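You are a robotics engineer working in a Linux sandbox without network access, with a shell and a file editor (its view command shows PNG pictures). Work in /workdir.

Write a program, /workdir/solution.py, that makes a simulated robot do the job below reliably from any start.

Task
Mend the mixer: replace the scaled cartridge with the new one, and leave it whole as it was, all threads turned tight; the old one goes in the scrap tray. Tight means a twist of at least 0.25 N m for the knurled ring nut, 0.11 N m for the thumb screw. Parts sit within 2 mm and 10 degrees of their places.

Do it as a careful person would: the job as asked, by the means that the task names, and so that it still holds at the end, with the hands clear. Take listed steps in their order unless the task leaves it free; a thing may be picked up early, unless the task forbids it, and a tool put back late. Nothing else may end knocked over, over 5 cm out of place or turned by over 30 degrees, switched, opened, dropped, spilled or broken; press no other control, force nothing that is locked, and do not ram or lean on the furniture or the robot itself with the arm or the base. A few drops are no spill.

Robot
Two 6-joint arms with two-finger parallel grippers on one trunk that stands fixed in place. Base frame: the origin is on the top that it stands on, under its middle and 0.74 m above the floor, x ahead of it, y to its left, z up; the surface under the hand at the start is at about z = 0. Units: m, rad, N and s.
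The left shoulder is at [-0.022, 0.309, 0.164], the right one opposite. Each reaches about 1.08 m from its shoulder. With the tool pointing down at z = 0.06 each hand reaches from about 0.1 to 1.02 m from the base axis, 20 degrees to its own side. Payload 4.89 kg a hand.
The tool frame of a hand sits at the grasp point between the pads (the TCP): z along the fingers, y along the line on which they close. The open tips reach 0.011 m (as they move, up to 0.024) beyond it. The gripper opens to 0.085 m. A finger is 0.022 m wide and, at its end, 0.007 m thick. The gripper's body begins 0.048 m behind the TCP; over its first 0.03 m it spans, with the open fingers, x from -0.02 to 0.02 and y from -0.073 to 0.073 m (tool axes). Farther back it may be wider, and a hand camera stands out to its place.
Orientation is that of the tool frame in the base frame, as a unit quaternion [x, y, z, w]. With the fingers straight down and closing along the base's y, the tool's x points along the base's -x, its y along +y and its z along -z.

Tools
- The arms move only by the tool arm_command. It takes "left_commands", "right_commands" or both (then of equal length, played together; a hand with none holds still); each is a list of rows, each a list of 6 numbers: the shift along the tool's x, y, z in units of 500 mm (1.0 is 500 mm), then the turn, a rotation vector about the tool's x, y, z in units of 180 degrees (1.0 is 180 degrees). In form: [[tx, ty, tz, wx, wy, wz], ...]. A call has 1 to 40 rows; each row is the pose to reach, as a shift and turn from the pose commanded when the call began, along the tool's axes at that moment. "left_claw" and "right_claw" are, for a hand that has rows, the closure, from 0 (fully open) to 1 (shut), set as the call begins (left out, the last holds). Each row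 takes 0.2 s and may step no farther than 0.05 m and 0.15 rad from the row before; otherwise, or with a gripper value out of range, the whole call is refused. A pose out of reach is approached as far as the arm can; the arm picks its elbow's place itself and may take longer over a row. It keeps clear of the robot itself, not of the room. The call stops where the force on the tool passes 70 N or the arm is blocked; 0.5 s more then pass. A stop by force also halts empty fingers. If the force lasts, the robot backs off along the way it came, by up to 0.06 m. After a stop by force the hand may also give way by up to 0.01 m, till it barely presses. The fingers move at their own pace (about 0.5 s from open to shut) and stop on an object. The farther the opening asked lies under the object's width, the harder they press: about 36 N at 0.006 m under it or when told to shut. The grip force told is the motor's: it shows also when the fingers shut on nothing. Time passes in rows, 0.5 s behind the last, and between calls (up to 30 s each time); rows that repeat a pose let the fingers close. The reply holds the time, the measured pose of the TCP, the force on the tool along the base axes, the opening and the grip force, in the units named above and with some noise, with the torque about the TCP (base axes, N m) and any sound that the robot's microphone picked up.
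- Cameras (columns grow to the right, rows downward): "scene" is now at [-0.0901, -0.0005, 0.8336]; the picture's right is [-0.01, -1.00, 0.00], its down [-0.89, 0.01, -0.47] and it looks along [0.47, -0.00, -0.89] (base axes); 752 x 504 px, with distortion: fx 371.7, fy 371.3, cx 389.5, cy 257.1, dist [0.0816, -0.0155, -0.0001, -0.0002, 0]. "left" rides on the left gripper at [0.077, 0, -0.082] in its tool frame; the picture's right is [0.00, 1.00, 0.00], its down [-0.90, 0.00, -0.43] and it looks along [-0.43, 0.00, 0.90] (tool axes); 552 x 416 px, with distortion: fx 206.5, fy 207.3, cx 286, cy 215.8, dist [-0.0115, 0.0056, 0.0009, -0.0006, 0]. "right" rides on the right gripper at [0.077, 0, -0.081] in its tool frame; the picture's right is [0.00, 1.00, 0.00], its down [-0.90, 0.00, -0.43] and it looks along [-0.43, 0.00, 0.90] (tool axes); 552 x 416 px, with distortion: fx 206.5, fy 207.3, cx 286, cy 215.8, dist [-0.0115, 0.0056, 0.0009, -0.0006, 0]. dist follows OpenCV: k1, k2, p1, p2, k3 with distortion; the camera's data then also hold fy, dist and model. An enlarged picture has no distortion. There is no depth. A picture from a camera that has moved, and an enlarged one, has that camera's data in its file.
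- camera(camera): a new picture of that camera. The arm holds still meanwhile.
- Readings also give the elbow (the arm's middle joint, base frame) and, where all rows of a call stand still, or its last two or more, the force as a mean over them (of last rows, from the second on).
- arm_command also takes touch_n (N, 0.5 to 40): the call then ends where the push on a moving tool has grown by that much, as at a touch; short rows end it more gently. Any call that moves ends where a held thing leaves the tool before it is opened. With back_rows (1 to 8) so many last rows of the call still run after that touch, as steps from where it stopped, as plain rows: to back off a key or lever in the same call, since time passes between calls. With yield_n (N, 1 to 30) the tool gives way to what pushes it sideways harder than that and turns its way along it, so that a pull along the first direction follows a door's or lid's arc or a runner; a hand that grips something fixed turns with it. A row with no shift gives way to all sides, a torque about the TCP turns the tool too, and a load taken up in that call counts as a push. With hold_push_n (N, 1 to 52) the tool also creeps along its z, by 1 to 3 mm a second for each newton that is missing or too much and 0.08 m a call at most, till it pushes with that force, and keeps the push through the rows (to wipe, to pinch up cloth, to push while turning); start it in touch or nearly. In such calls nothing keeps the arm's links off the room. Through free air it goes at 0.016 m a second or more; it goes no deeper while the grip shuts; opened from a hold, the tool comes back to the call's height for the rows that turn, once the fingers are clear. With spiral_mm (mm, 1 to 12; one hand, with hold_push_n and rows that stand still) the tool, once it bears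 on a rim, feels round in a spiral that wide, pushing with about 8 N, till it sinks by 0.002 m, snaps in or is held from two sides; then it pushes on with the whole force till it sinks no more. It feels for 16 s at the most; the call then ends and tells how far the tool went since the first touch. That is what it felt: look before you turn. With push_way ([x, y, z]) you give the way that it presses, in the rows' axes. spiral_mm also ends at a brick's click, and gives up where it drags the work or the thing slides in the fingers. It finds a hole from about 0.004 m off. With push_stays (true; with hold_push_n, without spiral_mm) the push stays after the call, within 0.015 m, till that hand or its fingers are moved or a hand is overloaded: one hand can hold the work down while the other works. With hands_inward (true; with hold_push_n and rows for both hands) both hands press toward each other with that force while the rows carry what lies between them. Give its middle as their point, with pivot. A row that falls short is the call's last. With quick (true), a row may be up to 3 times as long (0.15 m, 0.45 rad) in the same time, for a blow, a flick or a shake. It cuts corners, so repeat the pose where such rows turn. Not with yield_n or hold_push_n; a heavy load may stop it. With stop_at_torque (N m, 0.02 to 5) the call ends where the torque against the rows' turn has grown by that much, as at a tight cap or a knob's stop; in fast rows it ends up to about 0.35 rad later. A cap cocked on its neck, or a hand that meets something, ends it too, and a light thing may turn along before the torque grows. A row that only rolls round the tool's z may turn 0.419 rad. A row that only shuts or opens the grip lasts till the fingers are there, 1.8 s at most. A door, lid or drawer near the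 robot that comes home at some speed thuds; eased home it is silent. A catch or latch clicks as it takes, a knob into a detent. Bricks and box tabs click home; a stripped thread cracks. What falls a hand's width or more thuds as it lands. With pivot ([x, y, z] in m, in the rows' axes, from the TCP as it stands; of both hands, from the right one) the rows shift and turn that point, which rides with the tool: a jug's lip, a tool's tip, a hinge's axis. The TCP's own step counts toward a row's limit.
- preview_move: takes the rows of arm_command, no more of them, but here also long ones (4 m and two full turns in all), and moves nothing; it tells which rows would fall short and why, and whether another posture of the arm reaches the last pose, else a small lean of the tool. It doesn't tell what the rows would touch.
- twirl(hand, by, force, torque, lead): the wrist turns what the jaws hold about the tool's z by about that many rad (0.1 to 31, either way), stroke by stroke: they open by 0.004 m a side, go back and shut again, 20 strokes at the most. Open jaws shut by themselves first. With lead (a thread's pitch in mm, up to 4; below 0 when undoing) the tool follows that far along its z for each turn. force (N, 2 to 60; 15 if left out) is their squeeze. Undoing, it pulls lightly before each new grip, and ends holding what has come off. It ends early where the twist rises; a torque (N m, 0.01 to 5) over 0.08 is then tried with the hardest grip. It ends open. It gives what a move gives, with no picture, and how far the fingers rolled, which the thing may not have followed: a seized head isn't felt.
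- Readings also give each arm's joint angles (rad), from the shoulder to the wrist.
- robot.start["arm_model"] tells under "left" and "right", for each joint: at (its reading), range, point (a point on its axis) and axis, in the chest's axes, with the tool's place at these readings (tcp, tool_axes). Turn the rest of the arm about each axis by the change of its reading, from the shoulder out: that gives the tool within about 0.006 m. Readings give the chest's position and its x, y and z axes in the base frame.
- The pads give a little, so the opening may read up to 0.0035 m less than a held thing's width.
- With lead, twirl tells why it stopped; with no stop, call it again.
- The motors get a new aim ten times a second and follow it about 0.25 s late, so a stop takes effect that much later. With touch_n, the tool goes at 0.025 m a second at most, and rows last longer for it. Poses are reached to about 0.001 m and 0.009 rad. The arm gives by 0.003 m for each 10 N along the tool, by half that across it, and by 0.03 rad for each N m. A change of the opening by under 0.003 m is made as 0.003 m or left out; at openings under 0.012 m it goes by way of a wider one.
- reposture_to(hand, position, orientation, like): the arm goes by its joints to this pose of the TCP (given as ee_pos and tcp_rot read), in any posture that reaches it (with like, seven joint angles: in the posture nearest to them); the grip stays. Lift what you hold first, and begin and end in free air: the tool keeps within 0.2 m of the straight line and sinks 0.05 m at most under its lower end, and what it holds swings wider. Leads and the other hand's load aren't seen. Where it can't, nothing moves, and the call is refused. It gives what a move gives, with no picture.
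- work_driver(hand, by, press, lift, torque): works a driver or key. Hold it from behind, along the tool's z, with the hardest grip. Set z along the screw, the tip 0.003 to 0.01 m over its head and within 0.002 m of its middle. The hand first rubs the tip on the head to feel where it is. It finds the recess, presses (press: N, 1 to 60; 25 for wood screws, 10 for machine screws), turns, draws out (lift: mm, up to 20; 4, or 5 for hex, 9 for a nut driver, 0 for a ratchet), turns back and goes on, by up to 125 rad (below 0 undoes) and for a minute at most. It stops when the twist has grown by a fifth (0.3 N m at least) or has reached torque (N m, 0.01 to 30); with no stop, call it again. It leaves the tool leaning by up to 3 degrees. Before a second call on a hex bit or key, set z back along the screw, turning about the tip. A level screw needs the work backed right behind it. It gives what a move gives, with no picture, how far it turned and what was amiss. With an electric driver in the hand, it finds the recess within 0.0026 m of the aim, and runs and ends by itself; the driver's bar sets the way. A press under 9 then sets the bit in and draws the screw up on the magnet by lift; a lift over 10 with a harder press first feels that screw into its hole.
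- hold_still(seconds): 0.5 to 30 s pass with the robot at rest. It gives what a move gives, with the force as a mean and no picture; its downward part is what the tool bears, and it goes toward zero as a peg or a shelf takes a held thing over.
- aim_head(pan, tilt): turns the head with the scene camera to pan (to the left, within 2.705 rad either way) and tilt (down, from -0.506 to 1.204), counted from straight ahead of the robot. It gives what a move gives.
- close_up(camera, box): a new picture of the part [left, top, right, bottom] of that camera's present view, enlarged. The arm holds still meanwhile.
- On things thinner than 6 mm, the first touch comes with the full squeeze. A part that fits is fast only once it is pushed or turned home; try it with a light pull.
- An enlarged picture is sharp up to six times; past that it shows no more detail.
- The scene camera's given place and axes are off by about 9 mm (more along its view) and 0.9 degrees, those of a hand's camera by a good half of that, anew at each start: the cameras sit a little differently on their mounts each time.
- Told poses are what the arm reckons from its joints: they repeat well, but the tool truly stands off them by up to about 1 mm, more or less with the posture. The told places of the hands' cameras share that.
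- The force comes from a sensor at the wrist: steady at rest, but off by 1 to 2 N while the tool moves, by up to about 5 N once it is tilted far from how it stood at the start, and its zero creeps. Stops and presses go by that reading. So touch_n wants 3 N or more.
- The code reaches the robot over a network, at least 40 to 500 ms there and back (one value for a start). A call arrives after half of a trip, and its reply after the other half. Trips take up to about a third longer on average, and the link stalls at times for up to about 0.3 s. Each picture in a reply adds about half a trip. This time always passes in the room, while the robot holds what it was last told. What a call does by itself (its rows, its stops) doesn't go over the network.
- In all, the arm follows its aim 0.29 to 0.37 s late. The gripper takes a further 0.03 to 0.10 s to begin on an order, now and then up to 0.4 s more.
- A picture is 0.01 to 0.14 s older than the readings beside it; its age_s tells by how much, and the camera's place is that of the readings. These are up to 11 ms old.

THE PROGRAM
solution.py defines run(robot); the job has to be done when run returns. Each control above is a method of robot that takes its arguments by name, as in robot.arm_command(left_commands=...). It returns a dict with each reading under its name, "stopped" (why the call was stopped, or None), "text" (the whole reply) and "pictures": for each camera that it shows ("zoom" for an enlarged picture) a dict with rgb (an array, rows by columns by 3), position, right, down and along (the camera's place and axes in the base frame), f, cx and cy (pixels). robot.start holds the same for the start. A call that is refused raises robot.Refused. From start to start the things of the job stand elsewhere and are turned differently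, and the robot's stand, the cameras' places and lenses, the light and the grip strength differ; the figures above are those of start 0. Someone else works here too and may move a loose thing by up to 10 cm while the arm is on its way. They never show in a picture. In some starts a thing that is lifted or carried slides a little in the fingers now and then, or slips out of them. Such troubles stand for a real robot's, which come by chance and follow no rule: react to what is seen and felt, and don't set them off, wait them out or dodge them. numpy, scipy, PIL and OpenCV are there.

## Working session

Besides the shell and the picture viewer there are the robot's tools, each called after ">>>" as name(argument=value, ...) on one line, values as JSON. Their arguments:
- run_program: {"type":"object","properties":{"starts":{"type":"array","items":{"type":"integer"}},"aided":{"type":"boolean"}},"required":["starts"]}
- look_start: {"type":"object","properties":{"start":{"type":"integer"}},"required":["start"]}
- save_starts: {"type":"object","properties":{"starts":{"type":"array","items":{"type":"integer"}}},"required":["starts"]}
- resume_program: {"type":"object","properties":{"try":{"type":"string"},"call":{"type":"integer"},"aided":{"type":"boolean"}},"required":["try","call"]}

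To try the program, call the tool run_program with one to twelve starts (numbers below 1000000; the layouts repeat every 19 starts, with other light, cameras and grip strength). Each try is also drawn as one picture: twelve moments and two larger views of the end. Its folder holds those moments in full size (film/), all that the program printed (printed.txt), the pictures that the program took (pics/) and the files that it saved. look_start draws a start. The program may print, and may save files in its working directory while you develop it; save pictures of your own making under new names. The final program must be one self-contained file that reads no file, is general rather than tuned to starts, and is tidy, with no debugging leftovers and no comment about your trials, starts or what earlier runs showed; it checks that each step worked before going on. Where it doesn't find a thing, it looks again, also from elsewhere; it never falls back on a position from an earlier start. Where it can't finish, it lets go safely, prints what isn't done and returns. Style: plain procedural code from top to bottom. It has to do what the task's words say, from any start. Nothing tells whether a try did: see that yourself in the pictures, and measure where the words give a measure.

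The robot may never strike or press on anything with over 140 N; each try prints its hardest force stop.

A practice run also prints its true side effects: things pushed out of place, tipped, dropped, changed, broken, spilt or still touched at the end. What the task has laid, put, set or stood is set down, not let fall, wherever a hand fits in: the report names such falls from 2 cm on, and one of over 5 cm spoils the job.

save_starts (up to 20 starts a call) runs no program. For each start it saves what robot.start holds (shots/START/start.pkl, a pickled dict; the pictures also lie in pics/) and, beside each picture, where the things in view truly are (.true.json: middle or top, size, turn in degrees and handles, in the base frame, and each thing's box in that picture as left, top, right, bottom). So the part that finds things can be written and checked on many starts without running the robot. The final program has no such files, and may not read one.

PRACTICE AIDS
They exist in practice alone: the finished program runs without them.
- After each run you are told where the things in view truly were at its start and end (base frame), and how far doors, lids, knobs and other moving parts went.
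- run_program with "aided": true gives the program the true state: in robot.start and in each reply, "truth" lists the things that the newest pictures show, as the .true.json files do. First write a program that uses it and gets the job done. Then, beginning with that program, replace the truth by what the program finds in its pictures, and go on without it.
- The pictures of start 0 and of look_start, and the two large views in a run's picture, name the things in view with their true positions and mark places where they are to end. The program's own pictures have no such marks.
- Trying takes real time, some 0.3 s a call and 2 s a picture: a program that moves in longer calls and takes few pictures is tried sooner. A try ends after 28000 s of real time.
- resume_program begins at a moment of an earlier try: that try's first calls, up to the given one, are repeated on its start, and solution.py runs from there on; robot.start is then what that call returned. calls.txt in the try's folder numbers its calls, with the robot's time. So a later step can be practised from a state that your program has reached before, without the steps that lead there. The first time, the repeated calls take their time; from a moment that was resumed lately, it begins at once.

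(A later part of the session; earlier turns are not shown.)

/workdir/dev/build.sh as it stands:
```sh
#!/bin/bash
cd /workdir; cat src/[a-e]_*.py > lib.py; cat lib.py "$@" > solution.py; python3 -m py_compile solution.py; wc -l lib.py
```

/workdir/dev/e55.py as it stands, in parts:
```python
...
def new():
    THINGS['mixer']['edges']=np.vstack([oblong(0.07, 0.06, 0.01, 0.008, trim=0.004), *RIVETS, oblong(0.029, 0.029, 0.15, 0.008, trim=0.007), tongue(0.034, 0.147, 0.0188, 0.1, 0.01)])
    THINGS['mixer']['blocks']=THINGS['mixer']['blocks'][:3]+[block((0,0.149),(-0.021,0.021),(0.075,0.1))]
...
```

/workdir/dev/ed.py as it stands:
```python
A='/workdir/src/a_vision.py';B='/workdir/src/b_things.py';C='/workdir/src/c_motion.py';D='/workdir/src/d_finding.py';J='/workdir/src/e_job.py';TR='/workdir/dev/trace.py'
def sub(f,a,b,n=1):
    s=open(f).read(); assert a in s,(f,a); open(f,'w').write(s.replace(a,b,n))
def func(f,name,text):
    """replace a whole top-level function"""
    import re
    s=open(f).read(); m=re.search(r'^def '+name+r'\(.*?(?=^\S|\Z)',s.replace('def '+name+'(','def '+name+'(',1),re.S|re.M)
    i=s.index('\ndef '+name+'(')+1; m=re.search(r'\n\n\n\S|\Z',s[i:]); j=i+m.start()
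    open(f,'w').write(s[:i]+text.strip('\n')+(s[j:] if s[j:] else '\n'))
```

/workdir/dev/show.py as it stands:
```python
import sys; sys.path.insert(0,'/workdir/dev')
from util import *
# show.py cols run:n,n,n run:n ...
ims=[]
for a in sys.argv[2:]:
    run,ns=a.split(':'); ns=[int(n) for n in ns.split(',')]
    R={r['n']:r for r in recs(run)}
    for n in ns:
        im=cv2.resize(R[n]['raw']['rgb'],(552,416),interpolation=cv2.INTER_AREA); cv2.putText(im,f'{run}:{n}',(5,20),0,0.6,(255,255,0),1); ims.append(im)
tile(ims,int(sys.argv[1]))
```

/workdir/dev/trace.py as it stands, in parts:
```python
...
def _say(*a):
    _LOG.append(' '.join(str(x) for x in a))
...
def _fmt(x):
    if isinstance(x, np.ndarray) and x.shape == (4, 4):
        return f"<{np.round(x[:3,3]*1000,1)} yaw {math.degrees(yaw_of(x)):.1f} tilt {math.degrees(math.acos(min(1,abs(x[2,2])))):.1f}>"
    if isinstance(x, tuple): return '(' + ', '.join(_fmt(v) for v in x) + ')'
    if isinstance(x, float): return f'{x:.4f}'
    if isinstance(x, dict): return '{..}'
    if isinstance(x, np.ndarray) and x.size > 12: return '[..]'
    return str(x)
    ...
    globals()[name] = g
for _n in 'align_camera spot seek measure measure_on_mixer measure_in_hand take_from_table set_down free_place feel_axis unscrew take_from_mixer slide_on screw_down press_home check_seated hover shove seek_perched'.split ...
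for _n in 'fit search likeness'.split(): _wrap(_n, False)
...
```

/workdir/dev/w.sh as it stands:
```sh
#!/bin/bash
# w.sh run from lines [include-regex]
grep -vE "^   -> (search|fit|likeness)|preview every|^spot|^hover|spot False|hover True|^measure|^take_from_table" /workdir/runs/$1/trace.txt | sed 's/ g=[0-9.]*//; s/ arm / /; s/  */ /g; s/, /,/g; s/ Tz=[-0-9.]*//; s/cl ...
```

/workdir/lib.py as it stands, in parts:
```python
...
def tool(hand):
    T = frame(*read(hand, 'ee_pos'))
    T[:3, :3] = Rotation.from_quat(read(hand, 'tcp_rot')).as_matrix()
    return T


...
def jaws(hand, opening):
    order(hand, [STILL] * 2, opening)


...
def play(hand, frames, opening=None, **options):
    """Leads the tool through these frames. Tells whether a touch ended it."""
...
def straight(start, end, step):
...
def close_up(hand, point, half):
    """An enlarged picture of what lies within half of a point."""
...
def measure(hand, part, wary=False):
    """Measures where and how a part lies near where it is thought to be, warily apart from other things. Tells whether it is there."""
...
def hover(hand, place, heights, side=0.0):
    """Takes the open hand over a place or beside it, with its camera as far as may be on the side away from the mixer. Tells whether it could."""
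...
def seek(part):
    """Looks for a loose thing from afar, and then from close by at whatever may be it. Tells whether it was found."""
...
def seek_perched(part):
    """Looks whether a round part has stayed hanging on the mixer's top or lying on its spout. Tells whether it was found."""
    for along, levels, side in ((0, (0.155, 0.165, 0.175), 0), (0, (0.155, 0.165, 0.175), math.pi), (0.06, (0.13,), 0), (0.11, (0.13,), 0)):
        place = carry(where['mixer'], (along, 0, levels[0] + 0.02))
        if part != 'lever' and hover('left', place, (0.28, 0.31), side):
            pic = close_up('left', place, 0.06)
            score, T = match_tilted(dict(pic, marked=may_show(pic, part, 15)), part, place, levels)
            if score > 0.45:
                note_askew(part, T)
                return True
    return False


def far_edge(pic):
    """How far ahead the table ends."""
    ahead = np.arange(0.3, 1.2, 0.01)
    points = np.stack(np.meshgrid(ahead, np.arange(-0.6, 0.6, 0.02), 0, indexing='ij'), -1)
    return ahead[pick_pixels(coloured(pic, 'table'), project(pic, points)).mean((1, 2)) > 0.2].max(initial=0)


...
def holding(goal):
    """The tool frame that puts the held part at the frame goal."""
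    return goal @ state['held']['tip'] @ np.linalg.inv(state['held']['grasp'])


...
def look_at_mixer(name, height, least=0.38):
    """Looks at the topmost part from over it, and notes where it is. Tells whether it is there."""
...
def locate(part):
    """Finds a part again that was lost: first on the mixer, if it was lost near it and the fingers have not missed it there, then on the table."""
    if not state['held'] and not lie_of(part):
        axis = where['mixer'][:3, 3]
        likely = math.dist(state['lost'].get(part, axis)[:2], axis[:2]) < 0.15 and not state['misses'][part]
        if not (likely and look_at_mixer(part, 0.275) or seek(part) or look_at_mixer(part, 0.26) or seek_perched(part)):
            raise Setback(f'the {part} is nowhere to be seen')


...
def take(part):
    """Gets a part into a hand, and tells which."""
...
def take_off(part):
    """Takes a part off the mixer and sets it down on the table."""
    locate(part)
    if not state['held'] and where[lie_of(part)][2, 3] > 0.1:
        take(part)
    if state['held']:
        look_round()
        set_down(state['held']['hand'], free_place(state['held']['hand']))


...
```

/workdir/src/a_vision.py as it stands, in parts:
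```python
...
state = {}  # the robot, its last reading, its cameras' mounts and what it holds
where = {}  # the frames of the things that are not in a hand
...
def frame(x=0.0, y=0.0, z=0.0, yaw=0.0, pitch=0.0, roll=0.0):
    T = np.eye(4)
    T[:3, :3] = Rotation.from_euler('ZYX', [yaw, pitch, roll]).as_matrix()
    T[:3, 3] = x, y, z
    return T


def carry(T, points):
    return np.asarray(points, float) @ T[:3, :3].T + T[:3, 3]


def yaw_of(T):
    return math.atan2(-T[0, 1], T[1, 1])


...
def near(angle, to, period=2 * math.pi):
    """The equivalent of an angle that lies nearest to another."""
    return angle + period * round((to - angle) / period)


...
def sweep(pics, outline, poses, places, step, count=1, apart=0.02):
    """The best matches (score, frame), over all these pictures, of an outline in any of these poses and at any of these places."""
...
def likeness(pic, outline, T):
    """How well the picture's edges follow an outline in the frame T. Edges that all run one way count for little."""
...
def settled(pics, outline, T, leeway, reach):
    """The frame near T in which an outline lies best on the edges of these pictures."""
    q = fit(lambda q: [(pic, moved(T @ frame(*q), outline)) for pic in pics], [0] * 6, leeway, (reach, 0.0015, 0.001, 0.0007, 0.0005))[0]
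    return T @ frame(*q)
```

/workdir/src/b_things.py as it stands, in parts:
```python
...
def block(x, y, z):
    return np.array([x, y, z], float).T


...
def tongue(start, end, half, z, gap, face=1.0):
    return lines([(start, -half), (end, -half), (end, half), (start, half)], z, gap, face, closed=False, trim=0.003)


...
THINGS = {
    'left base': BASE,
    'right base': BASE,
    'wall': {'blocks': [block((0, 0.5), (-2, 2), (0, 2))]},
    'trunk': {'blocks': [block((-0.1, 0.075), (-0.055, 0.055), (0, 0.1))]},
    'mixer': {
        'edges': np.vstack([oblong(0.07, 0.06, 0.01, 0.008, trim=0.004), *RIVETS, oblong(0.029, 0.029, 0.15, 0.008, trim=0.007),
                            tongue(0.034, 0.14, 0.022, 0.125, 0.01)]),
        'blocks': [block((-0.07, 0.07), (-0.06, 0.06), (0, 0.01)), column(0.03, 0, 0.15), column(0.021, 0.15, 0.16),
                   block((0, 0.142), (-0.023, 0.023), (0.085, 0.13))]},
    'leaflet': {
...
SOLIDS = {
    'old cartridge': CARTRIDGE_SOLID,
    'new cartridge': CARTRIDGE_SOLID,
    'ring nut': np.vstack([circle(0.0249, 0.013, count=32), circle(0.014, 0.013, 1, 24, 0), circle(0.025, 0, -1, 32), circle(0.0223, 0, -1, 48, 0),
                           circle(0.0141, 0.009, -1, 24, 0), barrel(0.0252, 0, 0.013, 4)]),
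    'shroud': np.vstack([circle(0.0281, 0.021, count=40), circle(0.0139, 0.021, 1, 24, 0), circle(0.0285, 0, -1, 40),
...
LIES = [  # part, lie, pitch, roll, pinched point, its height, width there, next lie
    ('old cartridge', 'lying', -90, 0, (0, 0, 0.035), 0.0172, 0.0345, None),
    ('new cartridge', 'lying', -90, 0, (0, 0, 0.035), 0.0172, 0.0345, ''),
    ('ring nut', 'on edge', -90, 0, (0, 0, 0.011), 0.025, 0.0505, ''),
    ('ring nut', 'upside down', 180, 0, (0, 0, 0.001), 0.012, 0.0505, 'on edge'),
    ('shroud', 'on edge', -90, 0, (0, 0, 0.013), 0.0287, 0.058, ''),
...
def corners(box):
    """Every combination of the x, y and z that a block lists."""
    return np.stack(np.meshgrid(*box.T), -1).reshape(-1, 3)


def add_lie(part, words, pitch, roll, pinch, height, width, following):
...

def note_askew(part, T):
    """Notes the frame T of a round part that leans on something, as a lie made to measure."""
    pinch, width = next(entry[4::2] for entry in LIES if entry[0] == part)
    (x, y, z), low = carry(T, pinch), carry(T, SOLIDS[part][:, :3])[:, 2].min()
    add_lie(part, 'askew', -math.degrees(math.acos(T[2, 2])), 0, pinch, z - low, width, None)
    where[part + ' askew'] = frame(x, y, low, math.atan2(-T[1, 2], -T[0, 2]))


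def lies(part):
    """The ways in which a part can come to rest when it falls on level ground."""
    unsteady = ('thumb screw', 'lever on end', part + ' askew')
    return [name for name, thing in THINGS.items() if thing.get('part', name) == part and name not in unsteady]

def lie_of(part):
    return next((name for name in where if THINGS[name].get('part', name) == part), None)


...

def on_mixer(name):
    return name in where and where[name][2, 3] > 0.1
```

```bash
cd /workdir; python3 - <<'E'
import sys; sys.path.insert(0,'dev')
from ed import *
sub(B,"tongue(0.034, 0.14, 0.022, 0.125, 0.01)","tongue(0.034, 0.147, 0.0188, 0.1, 0.01)")
sub(B,"block((0, 0.142), (-0.023, 0.023), (0.085, 0.13))","block((0, 0.149), (-0.021, 0.021), (0.075, 0.1))")
func(B,'note_askew','''
def note_askew(part, T):
    """Notes the frame T of a part that leans on something, as a lie made to measure."""
    pinch, width = ((0, 0, 0.015), 0.044) if part == 'lever' else next(entry[4::2] for entry in LIES if entry[0] == part)
    (x, y, z), low = carry(T, pinch), carry(T, SOLIDS[part][:, :3])[:, 2].min()
    yaw, roll = math.atan2(-T[1, 2], -T[0, 2]), 0
    if part == 'lever':
        yaw = near(yaw_of(T), yaw, math.pi)
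        roll = 180 * (math.cos(yaw - yaw_of(T)) < 0)
    add_lie(part, 'askew', roll - math.degrees(math.acos(T[2, 2])), roll, pinch, z - low, width, '' if part == 'lever' else None)
    where[part + ' askew'] = frame(x, y, low, yaw)
''')
func(B,'on_mixer','''
def on_mixer(name):
    return name in where and where[name][2, 3] > 0.07
''')
sub(J,"if not state['held'] and where[lie_of(part)][2, 3] > 0.1:","if not state['held'] and on_mixer(lie_of(part)):")
sub(D,"(0.06, (0.13,), 0), (0.11, (0.13,), 0)","(0.06, (0.1,), 0), (0.11, (0.1,), 0)")
sub(D,"""def far_edge(pic):""",'''def match_propped(pics):
    """The best match (score, frame) of the lever with its blade on the spout, or with its hub on the mixer's top."""
    mixer, edges, fits = where['mixer'], SOLIDS['lever'], []
    places = corners(np.array([(-0.02, -0.024, 0), (0.12, 0.024, 0)]))
    places = np.stack(np.meshgrid(np.arange(-0.02, 0.1, 0.004), np.arange(-0.024, 0.025, 0.004)), -1).reshape(-1, 2) @ mixer[:2, :2].T
    for pitch in np.radians(np.arange(0, 91, 10)):
        on_spout = 0.1 - carry(frame(pitch=pitch), edges[:, :3])[:, 2].min()
        heights = [on_spout, *[z for z in np.arange(0.172, 0.205, 0.006) if z > on_spout + 0.003]]
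        poses = [mixer @ frame(0, 0, z, yaw, pitch) for z in heights for yaw in np.radians(np.arange(-30, 31, 10))]
        T = sweep(pics, THINGS['lever']['edges'], poses, places, 0.004)[0][1]
        for reach in (0.004, 0.002):
            T = settled(pics, THINGS['lever']['edges'], T, [0.003, 0.003, 0.003, 0.15, 0.15, 0.15], reach)
        fits.append((np.mean([likeness(pic, THINGS['lever']['edges'], T) for pic in pics]), T))
    return max(fits, key=lambda entry: entry[0])


def seek_propped():
    """Looks from three sides whether the lever has stayed propped on the mixer. Tells whether it was found."""
    middle, *places = carry(where['mixer'], [(0.04, 0, 0.16), (0.05, -0.07, 0), (0.1, 0, 0), (0.05, 0.07, 0)])
    pics = [close_up('left', middle, 0.085) for place in places if hover('left', place, (0.29, 0.33))]
    score, T = match_propped(pics) if pics else (0, None)
    if score > 0.3:
        note_askew('lever', T)
    return score > 0.3


def far_edge(pic):''')
sub(J,"if not (likely and look_at_mixer(part, 0.275) or seek(part)","if not (likely and (look_at_mixer(part, 0.275) or part == 'lever' and seek_propped()) or seek(part)")
sub(TR,"shove seek_perched'","shove seek_perched seek_propped match_propped'")
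E
cat > dev/x7.py <<'E'

# ---- dev: let the lever fall onto the mixer again and again
def _drop_lever():
    rng = state.setdefault('rng', np.random.default_rng(int(state['robot'].start['pictures']['scene']['rgb'].sum()) % 100000))
    if state.get('dropped'):
        state['dropped'] = False
        return
    hand = take('lever')
    M = where['mixer']
    tilt = 0 if rng.random() < 0.25 else rng.uniform(0.2, 1.0)
    z = rng.uniform(0.214, 0.235) if tilt else rng.uniform(0.2, 0.25)
    goal = M @ frame(rng.uniform(-0.004, 0.012), rng.uniform(-0.004, 0.004), z + 0.013, rng.uniform(-0.08, 0.08), tilt) @ frame(z=-0.013)
    play(hand, straight(tool(hand), frame(z=0.012) @ tool(hand), 0.02))
    play(hand, straight(tool(hand), holding(goal), 0.02) + [holding(goal)])
    state['dropped'] = True
    _say('DROP lever', _fmt(goal)); print('DROP', _fmt(np.linalg.inv(M) @ goal))
    jaws(hand, 0.056)
STEPS = STEPS[:2] + [('drop', _drop_lever, ()), ('fit the lever', put_on, ('lever',))] * 4
_attempt = attempt
def attempt(*a):
    _say('STEP', a[0])
    return _attempt(*a)
E
dev/build.sh dev/trace.py dev/x7.py
```

```text
1645 lib.py
```

>>> run_program(starts=[175,169,170,172,173,176], aided=true)

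```text
start 175: the program ran to its end; ended at 383 s after 139 calls; force stops 0; side effects: none; picture: runs/053_start175/film.png
truly, at the start (base frame, m): new cartridge middle [0.177, -0.254, 0.042], turned -88.0 degrees; mixer lever middle [0.195, 0.01, 0.188], turned -90.0 degrees; chrome shroud middle [0.195, -0.03, 0.161], turned -90.0 degrees; thumb screw middle [0.195, -0.03, 0.199], turned -90.0 degrees; scrap top [0.21, 0.26, 0.004], turned -90.0 degrees; leaflet middle [0.405, -0.105, 0.133], turned -90.0 degrees
truly, at the end (base frame, m): new cartridge middle [0.177, -0.254, 0.042], turned -88.0 degrees; mixer lever middle [0.205, 0.0, 0.162], turned -89.0 degrees; chrome shroud middle [0.195, -0.03, 0.161], turned -90.0 degrees; thumb screw middle [0.192, 0.089, 0.012], turned -91.0 degrees; scaled cartridge middle [0.195, -0.03, 0.153], turned -90.0 degrees; scrap top [0.21, 0.261, 0.004], turned -90.0 degrees
DROP <[  7.4  -0.3 227.6] yaw -3.8 tilt 0.0>
While trying to drop: the lever slipped out of the fingers.
While trying to fit the lever: neither hand can get at the lever.
While trying to fit the lever: neither hand can get at the lever.
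While trying to fit the lever: neither hand can get at the lever.
While trying to fit the lever: neither hand can get at the lever.
While trying to fit the lever: neither hand can get at the lever.
While trying to fit the lever: neither hand can get at the lever.
Not done: fit the lever; drop; fit the lever; drop; fit the lever; drop; fit the lever.
calls 139 time 383.1

start 169: the program ran to its end; ended at 1620 s after 708 calls; force stops 0; side effects: none; picture: runs/053_start169/film.png
truly, at the start (base frame, m): new cartridge middle [0.152, -0.219, 0.042], turned -136.0 degrees; mixer lever middle [0.295, -0.041, 0.188], turned -90.0 degrees; chrome shroud middle [0.295, -0.08, 0.161], turned -90.0 degrees; thumb screw middle [0.295, -0.08, 0.199], turned -90.0 degrees; scrap top [0.31, 0.21, 0.004], turned -90.0 degrees; leaflet middle [0.595, -0.052, 0.133], turned -94.0 degrees
truly, at the end (base frame, m): new cartridge middle [0.152, -0.219, 0.042], turned -136.0 degrees; mixer lever middle [0.467, 0.207, 0.066], turned -6.0 degrees; chrome shroud middle [0.295, -0.08, 0.161], turned -90.0 degrees; thumb screw middle [0.056, -0.016, 0.011], turned -58.0 degrees; scrap top [0.31, 0.202, 0.004], turned -91.0 degrees; scrap tray middle [0.31, 0.202, 0.016], turned -91.0 degrees
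DROP <[ -9.2   1.4 232.2] yaw -4.0 tilt 31.7>
While trying to drop: the lever slipped out of the fingers.
While trying to fit the lever: the fingers did not get the lever on end.
While trying to fit the lever: the lever could not be measured.
While trying to fit the lever: the right hand cannot reach where it should go.
While trying to fit the lever: the right hand cannot reach where it should go.
While trying to fit the lever: the right hand cannot reach where it should go.
While trying to fit the lever: the right hand cannot reach where it should go.
While trying to get the hands clear: the right hand cannot reach where it should go.
While trying to get the hands clear: the right hand cannot reach where it should go.
While trying to get the hands clear: the right hand cannot reach where it should go.
While trying to get the hands clear: the right hand cannot reach where it should go.
While trying to get the hands clear: the right hand cannot reach where it should go.
While trying to get the hands clear: the right hand cannot reach where it should go.
Not done: fit the lever; drop; fit the lever; drop; fit the lever; drop; fit the lever.
calls 708 time 1619.9

start 170: the program ran to its end; ended at 985 s after 402 calls; force stops 0; side effects: none; picture: runs/053_start170/film.png
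truly, at the start (base frame, m): new cartridge middle [0.258, -0.094, 0.042], turned 93.0 degrees; mixer lever middle [0.245, 0.059, 0.188], turned -90.0 degrees; chrome shroud middle [0.245, 0.02, 0.161], turned -90.0 degrees; thumb screw middle [0.245, 0.02, 0.199], turned -90.0 degrees; scrap top [0.26, 0.31, 0.004], turned -90.0 degrees; leaflet middle [0.584, 0.166, 0.133], turned -80.0 degrees
truly, at the end (base frame, m): new cartridge middle [0.258, -0.094, 0.042], turned 93.0 degrees; mixer lever middle [0.231, 0.049, 0.162], turned -79.0 degrees; chrome shroud middle [0.245, 0.02, 0.161], turned -90.0 degrees; thumb screw middle [0.264, 0.354, 0.016], turned -135.0 degrees; scaled cartridge middle [0.245, 0.02, 0.153], turned -90.0 degrees; scrap top [0.259, 0.31, 0.004], turned -90.0 degrees; scrap tray middle [0.259, 0.31, 0.016], turned -90.0 degrees
DROP <[ -4.6   1.8 229.4] yaw 4.4 tilt 44.2>
While trying to drop: the lever slipped out of the fingers.
DROP <[ -2.9  -0.1 218.7] yaw 2.2 tilt 0.0>
While trying to drop: the lever slipped out of the fingers.
While trying to fit the lever: the lever does not come to stand upright.
While trying to fit the lever: the left hand cannot reach where it should go.
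While trying to fit the lever: the left hand cannot reach where it should go.
While trying to fit the lever: the left hand cannot reach where it should go.
While trying to fit the lever: stopped in row 1 (left hand): the arm was blocked (arm near the robot's body); the commanded pose is now the measured one.
While trying to fit the lever: stopped in row 1 (left hand): the arm was blocked (hand on the robot's body); the commanded pose is now the measured one.
While trying to get the hands clear: stopped in row 1 (left hand): the arm was blocked (hand on the robot's body); the commanded pose is now the measured one.
While trying to get the hands clear: stopped in row 1 (left hand): the arm was blocked (hand on the robot's body); the commanded pose is now the measured one.
While trying to get the hands clear: the left hand cannot reach where it should go.
While trying to get the hands clear: the left hand cannot reach where it should go.
While trying to get the hands clear: the left hand cannot reach where it should go.
While trying to get the hands clear: the left hand cannot reach where it should go.
Not done: fit the lever; drop; fit the lever; drop; fit the lever.
calls 402 time 984.8

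start 172: the program ran to its end; ended at 934 s after 432 calls; force stops 0; side effects: mx screw on the floor; picture: runs/053_start172/film.png
truly, at the start (base frame, m): new cartridge middle [0.336, -0.361, 0.042], turned -16.0 degrees; mixer lever middle [0.295, -0.14, 0.188], turned -90.0 degrees; chrome shroud middle [0.295, -0.18, 0.161], turned -90.0 degrees; thumb screw middle [0.295, -0.18, 0.199], turned -90.0 degrees; scrap top [0.31, 0.11, 0.004], turned -90.0 degrees; leaflet middle [0.544, -0.214, 0.133], turned -106.0 degrees
truly, at the end (base frame, m): new cartridge middle [0.336, -0.361, 0.042], turned -16.0 degrees; mixer lever middle [0.295, -0.14, 0.186], turned -90.0 degrees; chrome shroud middle [0.295, -0.18, 0.161], turned -90.0 degrees; thumb screw middle [-2.925, -1.003, -0.729], turned -138.0 degrees; scaled cartridge middle [0.295, -0.18, 0.153], turned -90.0 degrees; scrap top [0.31, 0.117, 0.004], turned -87.0 degrees
DROP <[ -1.4   2.  224.5] yaw -1.8 tilt 41.4>
While trying to drop: the lever slipped out of the fingers.
While trying to fit the lever: the lever slipped out of the fingers.
While trying to fit the lever: the lever on end slipped out of the fingers.
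While trying to fit the lever: the lever upside down slipped out of the fingers.
DROP <[  2.6  -2.8 227.4] yaw -4.1 tilt 44.5>
While trying to drop: the lever slipped out of the fingers.
DROP <[  3.    2.8 233.2] yaw 1.1 tilt 36.9>
While trying to drop: the lever slipped out of the fingers.
DROP <[ -1.7   1.1 223.5] yaw -2.4 tilt 49.7>
While trying to drop: the lever slipped out of the fingers.
The mixer is mended.
calls 432 time 933.9

start 173: the program ran to its end; ended at 711 s after 256 calls; force stops 0; side effects: none; picture: runs/053_start173/film.png
truly, at the start (base frame, m): new cartridge middle [0.042, -0.172, 0.042], turned -144.0 degrees; mixer lever middle [0.145, 0.009, 0.188], turned -90.0 degrees; chrome shroud middle [0.145, -0.03, 0.161], turned -90.0 degrees; thumb screw middle [0.145, -0.03, 0.199], turned -90.0 degrees; scrap top [0.16, 0.26, 0.004], turned -90.0 degrees; leaflet middle [0.476, -0.072, 0.133], turned -79.0 degrees
truly, at the end (base frame, m): new cartridge middle [0.042, -0.172, 0.042], turned -144.0 degrees; mixer lever middle [0.08, -0.126, 0.022], turned 106.0 degrees; chrome shroud middle [0.145, -0.03, 0.161], turned -90.0 degrees; thumb screw middle [-0.125, 0.111, 0.011], turned -16.0 degrees; scaled cartridge middle [0.145, -0.03, 0.153], turned -90.0 degrees; scrap top [0.16, 0.26, 0.004], turned -90.0 degrees
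DROP <[  2.9   3.2 242.5] yaw 2.6 tilt 0.0>
While trying to drop: the lever slipped out of the fingers.
While trying to fit the lever: row 1 steps farther than a row can; nothing moved.
While trying to fit the lever: row 1 steps farther than a row can; nothing moved.
While trying to fit the lever: row 1 steps farther than a row can; nothing moved.
While trying to fit the lever: row 1 steps farther than a row can; nothing moved.
While trying to fit the lever: row 1 steps farther than a row can; nothing moved.
While trying to fit the lever: row 1 steps farther than a row can; nothing moved.
Not done: fit the lever; drop; fit the lever; drop; fit the lever; drop; fit the lever.
calls 250 time 710.9

start 176: the program ran to its end; ended at 3490 s after 1302 calls; force stops 0; side effects: none; picture: runs/053_start176/film.png
truly, at the start (base frame, m): new cartridge middle [0.221, -0.317, 0.042], turned -36.0 degrees; mixer lever middle [0.195, -0.14, 0.188], turned -90.0 degrees; chrome shroud middle [0.195, -0.18, 0.161], turned -90.0 degrees; thumb screw middle [0.195, -0.18, 0.199], turned -90.0 degrees; scrap top [0.21, 0.11, 0.004], turned -90.0 degrees; leaflet middle [0.498, -0.033, 0.133], turned -83.0 degrees
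truly, at the end (base frame, m): new cartridge middle [0.221, -0.317, 0.042], turned -36.0 degrees; mixer lever middle [0.062, -0.019, 0.013], turned -95.0 degrees; chrome shroud middle [0.195, -0.18, 0.161], turned -90.0 degrees; thumb screw middle [0.116, -0.123, 0.008], turned 121.0 degrees; scaled cartridge middle [0.195, -0.18, 0.153], turned -90.0 degrees; scrap top [0.199, 0.091, 0.004], turned -84.0 degrees
DROP <[  9.5   3.  212.1] yaw -3.9 tilt 0.0>
While trying to drop: the lever slipped out of the fingers.
DROP <[ -0.    0.7 248.6] yaw 2.9 tilt 0.0>
While trying to drop: the lever slipped out of the fingers.
DROP <[ -2.7  -3.6 234.3] yaw -0.2 tilt 12.8>
While trying to drop: the lever slipped out of the fingers.
DROP <[ -8.9   0.8 232.1] yaw 2.1 tilt 45.2>
While trying to drop: the lever slipped out of the fingers.
While trying to fit the lever: the fingers did not get the lever.
While trying to fit the lever: the lever does not come to stand upright.
While trying to fit the lever: neither hand can get at the lever.
While trying to fit the lever: neither hand can get at the lever.
While trying to fit the lever: the lever is nowhere to be seen.
While trying to fit the lever: neither hand can get at the lever.
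Not done: fit the lever.
calls 1302 time 3489.6
```

```bash
cd /workdir; I='measure|seek|match_prop|DROP|SETB|STEP|close_up|shove|set_down|free_place|take_from'; dev/w.sh 053_start175 DROP 30 "$I" 200; echo; dev/w.sh 053_start173 DROP 300 "$I" 200 | tail -32
```

```text
DROP lever <[196. -23.4 227.6] yaw 86.3 tilt 0.0>
STEP fit the lever
 #61 close_up left mixer lever:[205 0 162]y-89t71
 -> measure_on_mixer (<[195.6 -30.8 188.9] yaw 90.2 tilt 0.1>,-0.0308) 
seek_propped
 #64 close_up left 
 #67 close_up left 
 #70 close_up left 
match_propped
 -> match_propped (0.6769,<[206.5 -25.5 195.1] yaw 90.9 tilt 69.4>) 
 -> seek_propped True 
 -> take_from_table False 
 #75 close_up right 
 #77 close_up right 
 #79 close_up right 
 #81 close_up right 
 -> take_from_table False 
shove lever
 -> shove False 
 #85 close_up left mixer lever:[205 0 162]y-89t71
 -> measure_on_mixer (<[195.7 -30.8 185.5] yaw 89.9 tilt 0.0>,-0.1435) 
seek_propped
 #88 close_up left 
 #91 close_up left 
 #94 close_up left 
match_propped
 -> match_propped (0.6635,<[206.5 -25.5 194.9] yaw 91.4 tilt 69.4>) 
 -> seek_propped True 
 -> take_from_table False 
 -> take_from_table False 

 -> measure_on_mixer (<[144.8 -30. 176.2] yaw 90.5 tilt 0.1>,-0.1891) 
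seek_propped
 #210 close_up left 
 #213 close_up left 
 #216 close_up left 
match_propped
 -> match_propped (0.1576,<[144.9 -34.5 155.9] yaw 89.9 tilt 44.3>) 
 -> seek_propped False 
seek lever
 #222 close_up left mixer lever:[ 80 -126 22]y106t90
 -> measure True lever on its right <[ 72.9 -140.7 3.8] yaw 105.6 tilt 2.6>
 -> seek True 
 -> take_from_table False 
 -> take_from_table False 
shove lever
 #229 close_up left mixer lever:[ 80 -126 22]y106t90
 -> measure_on_mixer (<[144.7 -30. 173.3] yaw 90.7 tilt 0.2>,-0.1947) 
seek_propped
 #233 close_up left 
 #236 close_up left 
 #239 close_up left 
match_propped
 -> match_propped (0.2072,<[163.2 12.9 116.9] yaw 99.5 tilt 18.8>) 
 -> seek_propped False 
seek lever
 #244 close_up left mixer lever:[ 80 -126 22]y106t90
 -> measure True lever on its right <[ 72.7 -140.8 4.4] yaw 105.4 tilt 3.4>
 -> seek True 
 -> take_from_table False 
 -> take_from_table False 
shove lever
STEP get the hands clear
```

```bash
cd /workdir; I='measure|seek|match_prop|DROP|SETB|STEP|close_up|shove|set_down|free_place|take_from'; dev/w.sh 053_start169 DROP 400 "$I" 170 | grep -v 'close_up left $' | head -120
```

```text
DROP lever <[294.3 -88.6 232.2] yaw 86.1 tilt 31.7>
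STEP fit the lever
 #62 close_up left mixer lever:[ 211 -145 22]y86t90
 -> measure_on_mixer (<[295.7 -79.5 174.2] yaw 90.4 tilt 0.1>,0.0180) 
seek_propped
match_propped
 -> match_propped (0.1961,<[293.4 -72.2 202.2] yaw 72.2 tilt 89.8>) 
 -> seek_propped False 
seek lever
 #76 close_up left mixer lever:[ 211 -145 22]y86t90
 -> measure True lever on its right <[ 201.7 -154. 0.4] yaw 85.9 tilt 1.4>
 -> seek True 
 #79 close_up left mixer lever:[ 211 -145 22]y86t90
 -> measure True lever on its right <[ 202.6 -151.8 1.9] yaw 86.7 tilt 1.5>
 -> take_from_table True 
free_place left
 -> free_place <[460. 220. 0.] yaw 81.1 tilt 0.0> 
set_down left
 #87 close_up left mixer lever:[471 225 67]y81t90
 -> measure_in_hand None <[-0.1 -0.1 34.7] yaw -0.2 tilt 1.4> world <[460.3 220. 46.8] yaw 81.2 tilt 0.3>
 #93 close_up left mixer lever:[471 226 22]y81t90
 -> measure True lever on its right <[461.6 223.4 0. ] yaw 81.1 tilt 0.0>
 -> take_from_table True 
free_place left
 -> free_place <[460. 240. 0.] yaw -6.5 tilt 0.0> 
set_down left
 #119 close_up left mixer lever:[466 213 118]y45t90
 -> measure_in_hand None <[10.2 -0. 32.2] yaw -0.1 tilt 29.8> world <[457.3 218.9 120.1] yaw 83.5 tilt 89.9>
 SETBACK in take_from_table the fingers did not get the lever on end
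seek lever
 #136 close_up right mixer lever:[467 214 66]y-7t90
 #138 close_up right mixer lever:[467 214 66]y-7t90
 #140 close_up right mixer lever:[467 214 66]y-7t90
 #142 close_up right mixer lever:[467 214 66]y-7t90
 #149 close_up left mixer lever:[467 214 66]y-7t90
 -> measure False 
 #162 close_up left mixer lever:[467 214 66]y-7t90
 -> measure False 
 #165 close_up left mixer lever:[467 214 66]y-7t90
 -> measure False 
 #168 close_up left mixer lever:[467 214 66]y-7t90
 -> measure False 
 #174 close_up left mixer lever:[467 214 66]y-7t90
 -> measure False 
 #177 close_up left mixer lever:[467 214 66]y-7t90
 -> measure True lever on its right <[355.9 -19. 9.7] yaw -90.5 tilt 1.4>
 -> seek True 
 -> take_from_table False 
 -> take_from_table False 
shove lever
 -> shove True 
seek lever
 #195 close_up left mixer lever:[467 214 66]y-7t90
 -> measure False 
 #198 close_up left mixer lever:[467 214 66]y-7t90
 -> measure False 
 #201 close_up left mixer lever:[467 214 66]y-7t90
 -> measure False 
 #207 close_up left mixer lever:[467 214 66]y-7t90
 -> measure False 
 #210 close_up left mixer lever:[467 214 66]y-7t90
 -> measure False 
 #213 close_up left mixer lever:[467 214 66]y-7t90
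 -> measure False 
 #219 close_up left mixer lever:[467 214 66]y-7t90
 -> measure False 
 #222 close_up left mixer lever:[467 214 66]y-7t90
 -> measure False 
 #225 close_up left mixer lever:[467 214 66]y-7t90
 -> measure False 
 #232 close_up left mixer lever:[467 214 66]y-7t90
 -> measure False 
 #235 close_up left mixer lever:[467 214 66]y-7t90
 -> measure False 
 #238 close_up left mixer lever:[467 214 66]y-7t90
 -> measure True lever on its right <[ -46.4 -247.9 -0. ] yaw 89.8 tilt 0.0>
 -> seek True 
 #241 close_up left mixer lever:[467 214 66]y-7t90
 -> measure True lever on its left <[ -24.1 -277. 0. ] yaw 92.4 tilt 0.0>
 #245 close_up left mixer lever:[467 214 66]y-7t90
 -> measure False 
seek lever
 #291 close_up left mixer lever:[467 214 66]y-7t90
 -> measure False 
 #294 close_up left mixer lever:[467 214 66]y-7t90
 -> measure False 
 #309 close_up left mixer lever:[467 214 66]y-7t90
 -> measure False 
 #315 close_up left mixer lever:[467 214 66]y-7t90
 -> measure False 
 #318 close_up left mixer lever:[467 214 66]y-7t90
 -> measure False 
 #321 close_up left mixer lever:[467 214 66]y-7t90
 -> measure False 
 #327 close_up left mixer lever:[467 214 66]y-7t90
 -> measure False 
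 #330 close_up left mixer lever:[467 214 66]y-7t90
 -> measure False 
 #333 close_up left mixer lever:[467 214 66]y-7t90
 -> measure False 
 #340 close_up left mixer lever:[467 214 66]y-7t90
 -> measure True lever on its left <[-56.5 189. -0. ] yaw 90.9 tilt 0.0>
 -> seek True 
 #343 close_up left mixer lever:[467 214 66]y-7t90
 -> measure True lever on its right <[-77.3 163.7 -0. ] yaw 86.2 tilt 0.0>
 #347 close_up left mixer lever:[467 214 66]y-7t90
 -> measure False 
seek lever
 #362 close_up left mixer lever:[467 214 66]y-7t90
 -> measure True lever on its left <[-46.8 287.1 0. ] yaw -89.2 tilt 0.0>
 -> seek True 
 #366 close_up left mixer lever:[467 214 66]y-7t90
 -> measure True lever on its left <[-46.5 282.4 0. ] yaw -89.0 tilt 0.0>
 #371 close_up left mixer lever:[467 214 66]y-7t90
 -> measure True lever on its right <[-52. 271. -0.] yaw -90.4 tilt 0.0>
 #376 close_up left mixer lever:[467 214 66]y-7t90
 -> measure True lever on its left <[-47.4 260.9 0. ] yaw -89.8 tilt 0.0>
 #380 close_up left mixer lever:[467 214 66]y-7t90
 -> measure True lever on its left <[-46.3 253.8 -0. ] yaw -89.4 tilt 0.0>
 SETBACK in take_from_table the lever could not be measured
```

```bash
cd /workdir; I='measure|seek|match_prop|DROP|SETB|STEP|close_up|shove|set_down|free_place|take_from'; dev/w.sh 053_start170 DROP 400 "$I" 150 | grep -vE 'close_up (left|right) $|^(set_down|free_place|seek|match)' | head -90
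```

```text
DROP lever <[243.2 15.5 229.4] yaw 94.1 tilt 44.2>
STEP fit the lever
 #62 close_up left mixer lever:[452 -19 13]y63t0
 -> measure_on_mixer (<[244.9 20. 182.3] yaw 89.7 tilt 0.1>,0.0753) 
 -> match_propped (0.1590,<[250.9 11.9 136.7] yaw 91.2 tilt 32.2>) 
 -> seek_propped False 
 #76 close_up left mixer lever:[452 -19 13]y63t0
 -> measure True lever <[470.1 15.7 -0. ] yaw -117.3 tilt 0.0>
 -> seek True 
 -> take_from_table False 
 -> take_from_table False 
shove lever
 -> shove True 
 #101 close_up left mixer lever:[425 25 13]y5t0
 -> measure True lever <[464.1 28.7 -0. ] yaw -175.6 tilt 0.0>
 -> seek True 
 #105 close_up left mixer lever:[425 25 13]y5t0
 -> measure True lever <[464.3 29. -0. ] yaw -175.4 tilt 0.0>
 -> take_from_table True 
 #111 close_up left mixer lever:[244 58 220]y-90t0
 -> measure_in_hand None <[ 0.5 -0.1 26. ] yaw 179.8 tilt 0.2> world <[244.2 18.9 207.1] yaw 90.2 tilt 0.1>
 #119 close_up left mixer lever:[245 60 186]y-90t3
 -> measure_on_mixer (<[245.1 20.1 174.5] yaw 89.4 tilt 0.3>,0.6921) 
STEP drop
take_from_mixer lever
DROP lever <[245. 17.1 218.7] yaw 91.8 tilt 0.0>
STEP fit the lever
 #131 close_up left mixer lever:[231 49 162]y-79t71
 -> measure_on_mixer (<[245. 20. 181.1] yaw 89.6 tilt 0.0>,0.0373) 
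 -> match_propped (0.6609,<[234.9 25.3 195. ] yaw 100.7 tilt 69.3>) 
 -> seek_propped True 
 -> take_from_table False 
 -> take_from_table False 
shove lever
 -> shove True 
 #155 close_up left mixer lever:[231 49 162]y-79t71
 -> measure False 
 #158 close_up left mixer lever:[231 49 162]y-79t71
 -> measure True lever on its left <[322.7 306.5 -0. ] yaw 90.0 tilt 0.0>
 -> seek True 
 -> take_from_table False 
 -> take_from_table False 
shove lever
 -> shove True 
 #175 close_up left mixer lever:[231 49 162]y-79t71
 -> measure True lever on its left <[323.2 317.7 0. ] yaw 90.0 tilt 0.0>
 -> seek True 
 -> take_from_table False 
 -> take_from_table False 
shove lever
 -> shove True 
 #195 close_up left mixer lever:[231 49 162]y-79t71
 -> measure True lever on its left <[322.8 314.4 -0. ] yaw 89.6 tilt 0.0>
 -> seek True 
 -> take_from_table False 
 -> take_from_table False 
shove lever
 -> shove True 
 #219 close_up left mixer lever:[231 49 162]y-79t71
 -> measure True lever <[308.2 370.1 4.6] yaw -88.2 tilt 1.4>
 -> seek True 
 -> take_from_table False 
 -> take_from_table False 
shove lever
 -> shove True 
 #241 close_up left mixer lever:[231 49 162]y-79t71
 -> measure True lever <[304. 360.1 -0. ] yaw -87.5 tilt 0.0>
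 -> seek True 
 -> take_from_table False 
 -> take_from_table False 
shove lever
 -> shove True 
 #255 close_up left mixer lever:[231 49 162]y-79t71
 -> measure True lever <[304.3 359.8 -0. ] yaw -87.5 tilt 0.0>
 -> seek True 
 -> take_from_table False 
 -> take_from_table False 
shove lever
 -> shove True 
 #270 close_up left mixer lever:[231 49 162]y-79t71
 -> measure True lever on its left <[322.3 313.9 -0. ] yaw 89.9 tilt 0.0>
 -> seek True 
 -> take_from_table False 
 -> take_from_table False 
shove lever
 -> shove True 
 #287 close_up left mixer lever:[231 49 162]y-79t71
 -> measure False 
 #290 close_up left mixer lever:[231 49 162]y-79t71
 -> measure True lever on its left <[322.4 325.2 0. ] yaw 89.9 tilt 0.0>
```

```bash
cd /workdir; dev/w.sh 053_start169 '#95 ' 36 . 190 | tail -26; dev/w.sh 053_start173 '#244 ' 10 . 250; python3 dev/show.py 3 053_start169:93,119,177,238,340,362
```

```text
 #106 preview left hand would fall short: row 25 (row 25: the would me(row 25: the arm would meet the robot's body; short by 0.075 m and 0.0 rad; no clear posture reaches the last pose from 
 #107 preview left hand would fall short: row 25 (row 25: the would me(row 25: the arm would meet the robot's body; short by 0.054 m and 0.0 rad; no clear posture reaches the last pose from 
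 #108 preview left hand would fall short: row 24,25,26 (row 24: the (row 24: the arm would meet the robot's body; short by 0.008 m and 0.087 rad; no clear posture reaches the last pose from 
 #109 preview left hand would fall short: row 26 (row 26: the would me(row 26: the arm would meet the robot's body; short by 0.034 m and 0.0 rad; no clear posture reaches the last pose from 
 #110 preview left hand would fall short: row 24,25,26 (row 24: the (row 24: the arm would meet the robot's body; short by 0.004 m and 0.052 rad; no clear posture reaches the last pose from 
 #111 preview left hand would fall short: row 25,26 (row 25: the woul(row 25: the arm would meet the robot's body; short by 0.037 m and 0.209 rad; no clear posture reaches the last pose from
 #112 preview left hand would fall short: row 25,26 (row 25: the woul(row 25: the arm would meet the robot's body; short by 0.03 m and 0.175 rad; no clear posture reaches the last pose from 
 #113 preview left hand would fall short: row 25,26 (row 25: the woul(row 25: the arm would meet the robot's body; short by 0.023 m and 0.157 rad; no clear posture reaches the last pose from
 -> free_place <[460. 240. 0.] yaw -6.5 tilt 0.0> 
set_down left
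 #118 t=223.1 n=24 p=[460.9 251.7 127.3] y=83.6 l=60 F=[0.6,-1.1,-1.6] w=0.006 
 #119 close_up left mixer lever:[466 213 118]y45t90
 -> measure_in_hand None <[10.2 -0. 32.2] yaw -0.1 tilt 29.8> world <[457.3 218.9 120.1] yaw 83.5 tilt 89.9>
 #120 t=227.8 T4 n=18 p=[462.1 251.1 76.6] y=83.6 l=60 F=[0.4,-0.6,-1.0] w=0.006 
 #121 t=229.1 n=2 c0.694 p=[462.1 251.1 76.6] y=83.6 l=60 F=[0.6,-0.9,0.4] w=0.026 
 #122 t=230.7 n=4 p=[461.1 251.1 121.7] y=83.8 l=60 F=[0.8,-0.8,-1.1] w=0.026 
 #124 t=237.3 n=28 c0.371 p=[453.4 240.8 151.9] y=-6.7 l=-30 F=[0.9,-0.1,0.3] w=0.0541 
 #126 t=238.6 T4 n=12 p=[454.2 240.7 151.5] y=-6.2 l=-30 F=[0.5,-0.2,1.2] w=0.0541 row 3: TOUCH 
 #127 t=240.2 n=4 p=[453.8 240.7 191.7] y=-6.1 l=-30 F=[0.8,0.4,-0.7] w=0.0541 
 SETBACK in take_from_table the fingers did not get the lever on end
 #128 t=241.6 n=2 c0.222 p=[453.8 240.7 191.6] y=-6.1 l=-30 F=[0.5,0.4,-0.6] w=0.066 
 #129 t=242.9 n=3 p=[453.9 240.6 221.5] y=-6.1 l=-30 F=[0.7,-0.2,-0.1] w=0.066 
seek lever
 #130 t=248.7 n=25 p=[-73.1 270.7 600.6] y=-90.2 F=[0.6,-0.7,-0.1] w=0.066 
 #131 t=250.0 n=2 c0.0 p=[-73.1 270.7 600.5] y=-90.2 F=[0.7,-0.5,0.2] w=0.0848 
 #132 camera scene mixer lever:[467 214 66]y-7t90
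 #244 close_up left mixer lever:[ 80 -126 22]y106t90
 -> measure True lever on its right <[ 72.7 -140.8 4.4] yaw 105.4 tilt 3.4>
 -> seek True 
 -> take_from_table False 
 -> take_from_table False 
shove lever
 #246 t=698.8 n=9 c1.0 p=[ 21.7 -104.9 107.6] y=82.6 F=[0.4,-0.7,0.7] w=0.0 
 #247 t=700.9 T5 n=18 p=[ 21.6 -105.5 94.4] y=82.6 F=[0.1,0.2,1.7] w=0.0 left hand out of reach,approached as far as the arm can: row 5 (row 5: the arm would meet the robot's body; short by 0.006 m and 0.0 rad)
STEP get the hands clear
 #248 t=707.3 n=25 p=[-74.2 271.3 598.5] y=-89.9 F=[-0.2,0.1,0.3] w=0.0 
```

View /workdir/m1.png

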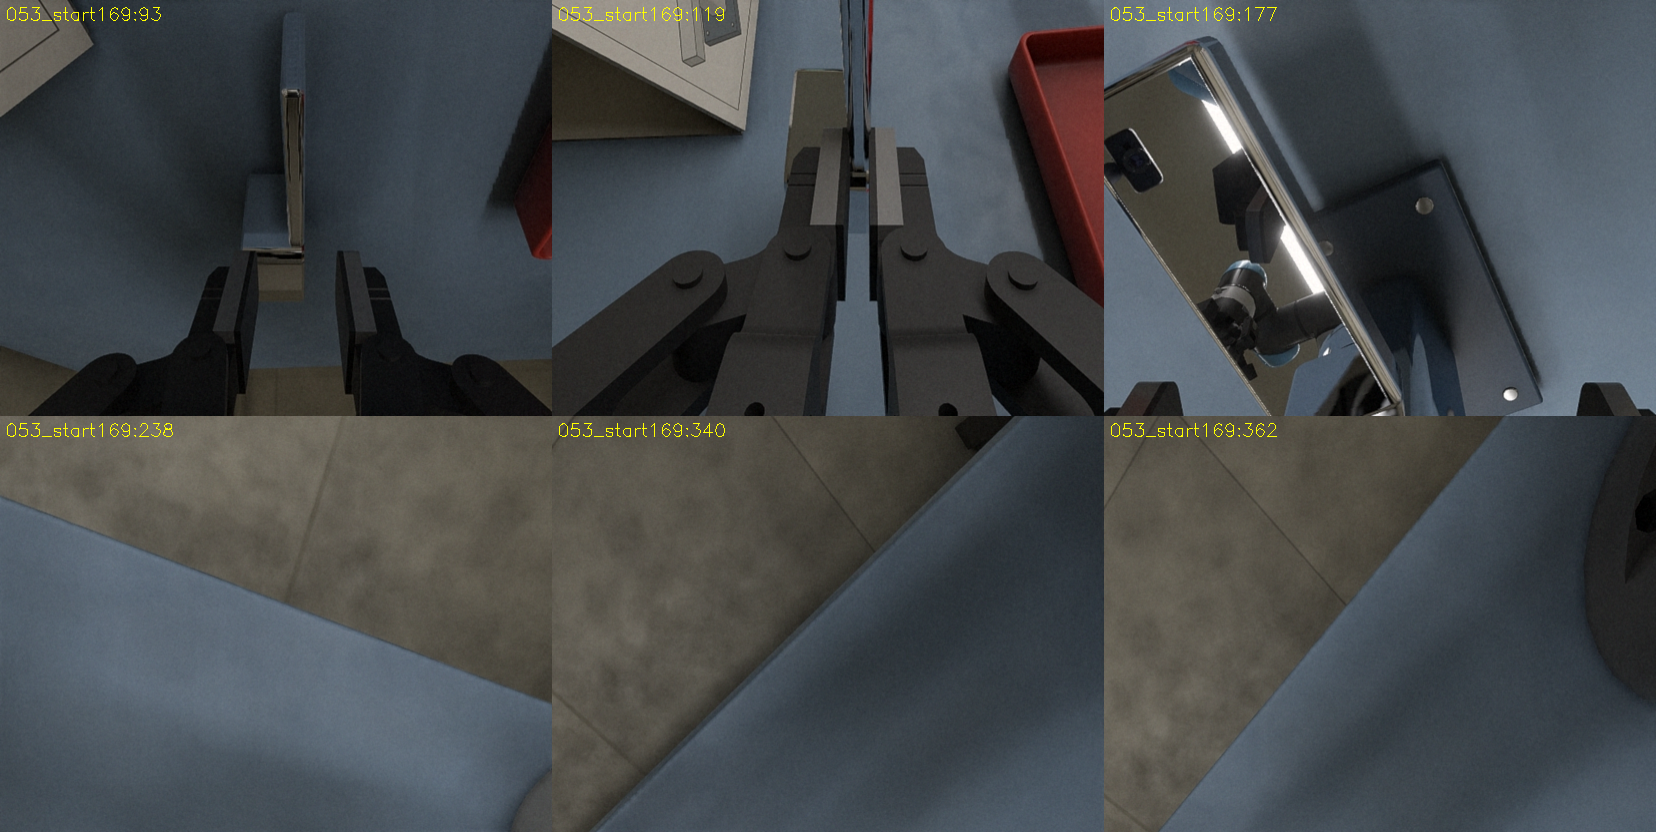

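```bash
cd /workdir; dev/w.sh 053_start169 '#77 ' 30 . 170 | grep -v preview; echo; grep -n "SETBACK" runs/053_start169/trace.txt | head -5; dev/w.sh 053_start169 '#6[6-9][0-9] ' 24 '^ #|SETB' 220 | grep -v preview
```

```text
305:  SETBACK in take_from_table the fingers did not get the lever on end
1620:  SETBACK in take_from_table the lever could not be measured
3450:  SETBACK in hover the right hand cannot reach where it should go
3451:  SETBACK in seek the right hand cannot reach where it should go
3452:  SETBACK in take_from_table the right hand cannot reach where it should go
 #660 t=1532.6 n=25 c0.694 p=[-54.7 201.6 78.1] y=-90.8 l=30 F=[0.8,0.3,-0.5] w=0.0257 
 #661 close_up left mixer lever:[467 207 66]y-6t90
 #664 t=1542.0 n=25 c0.694 p=[-72.2 193.6 79.2] y=-89.8 F=[0.6,0.0,-0.5] w=0.0257 
 #665 close_up left mixer lever:[467 207 66]y-6t90
 #666 t=1549.5 n=18 p=[-72. 269. 600.] y=-89.8 F=[0.8,-0.6,-1.2] w=0.0257 
 #667 t=1551.1 n=2 c0.0 p=[-72. 269. 600.] y=-89.8 F=[0.9,-0.5,-1.4] w=0.0848 
 #668 camera scene mixer lever:[467 207 66]y-6t90
 #672 t=1567.3 n=14 c0.0 p=[-37.2 108. 300.4] y=-35.2 F=[0.9,0.3,-1.0] w=0.0848 
 #673 camera left mixer lever:[467 207 66]y-6t90
 #674 t=1573.8 n=14 p=[-74.9 268.7 599.9] y=-89.8 F=[0.8,-0.9,-1.2] w=0.0848 
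 #679 t=1583.8 Rn=37 Rc0.0 p=[ -1.2 272.3 159.8] y=32.4 F=[-1.4,0.0,-0.8] w=0.0852 
 #680 close_up right mixer lever:[467 207 66]y-6t90
 #683 t=1591.7 Rn=5 Rc0.0 p=[-19.2 289.5 199.6] y=34.0 F=[-1.3,0.2,-1.0] w=0.0852 
 #684 close_up right mixer lever:[467 207 66]y-6t90
```

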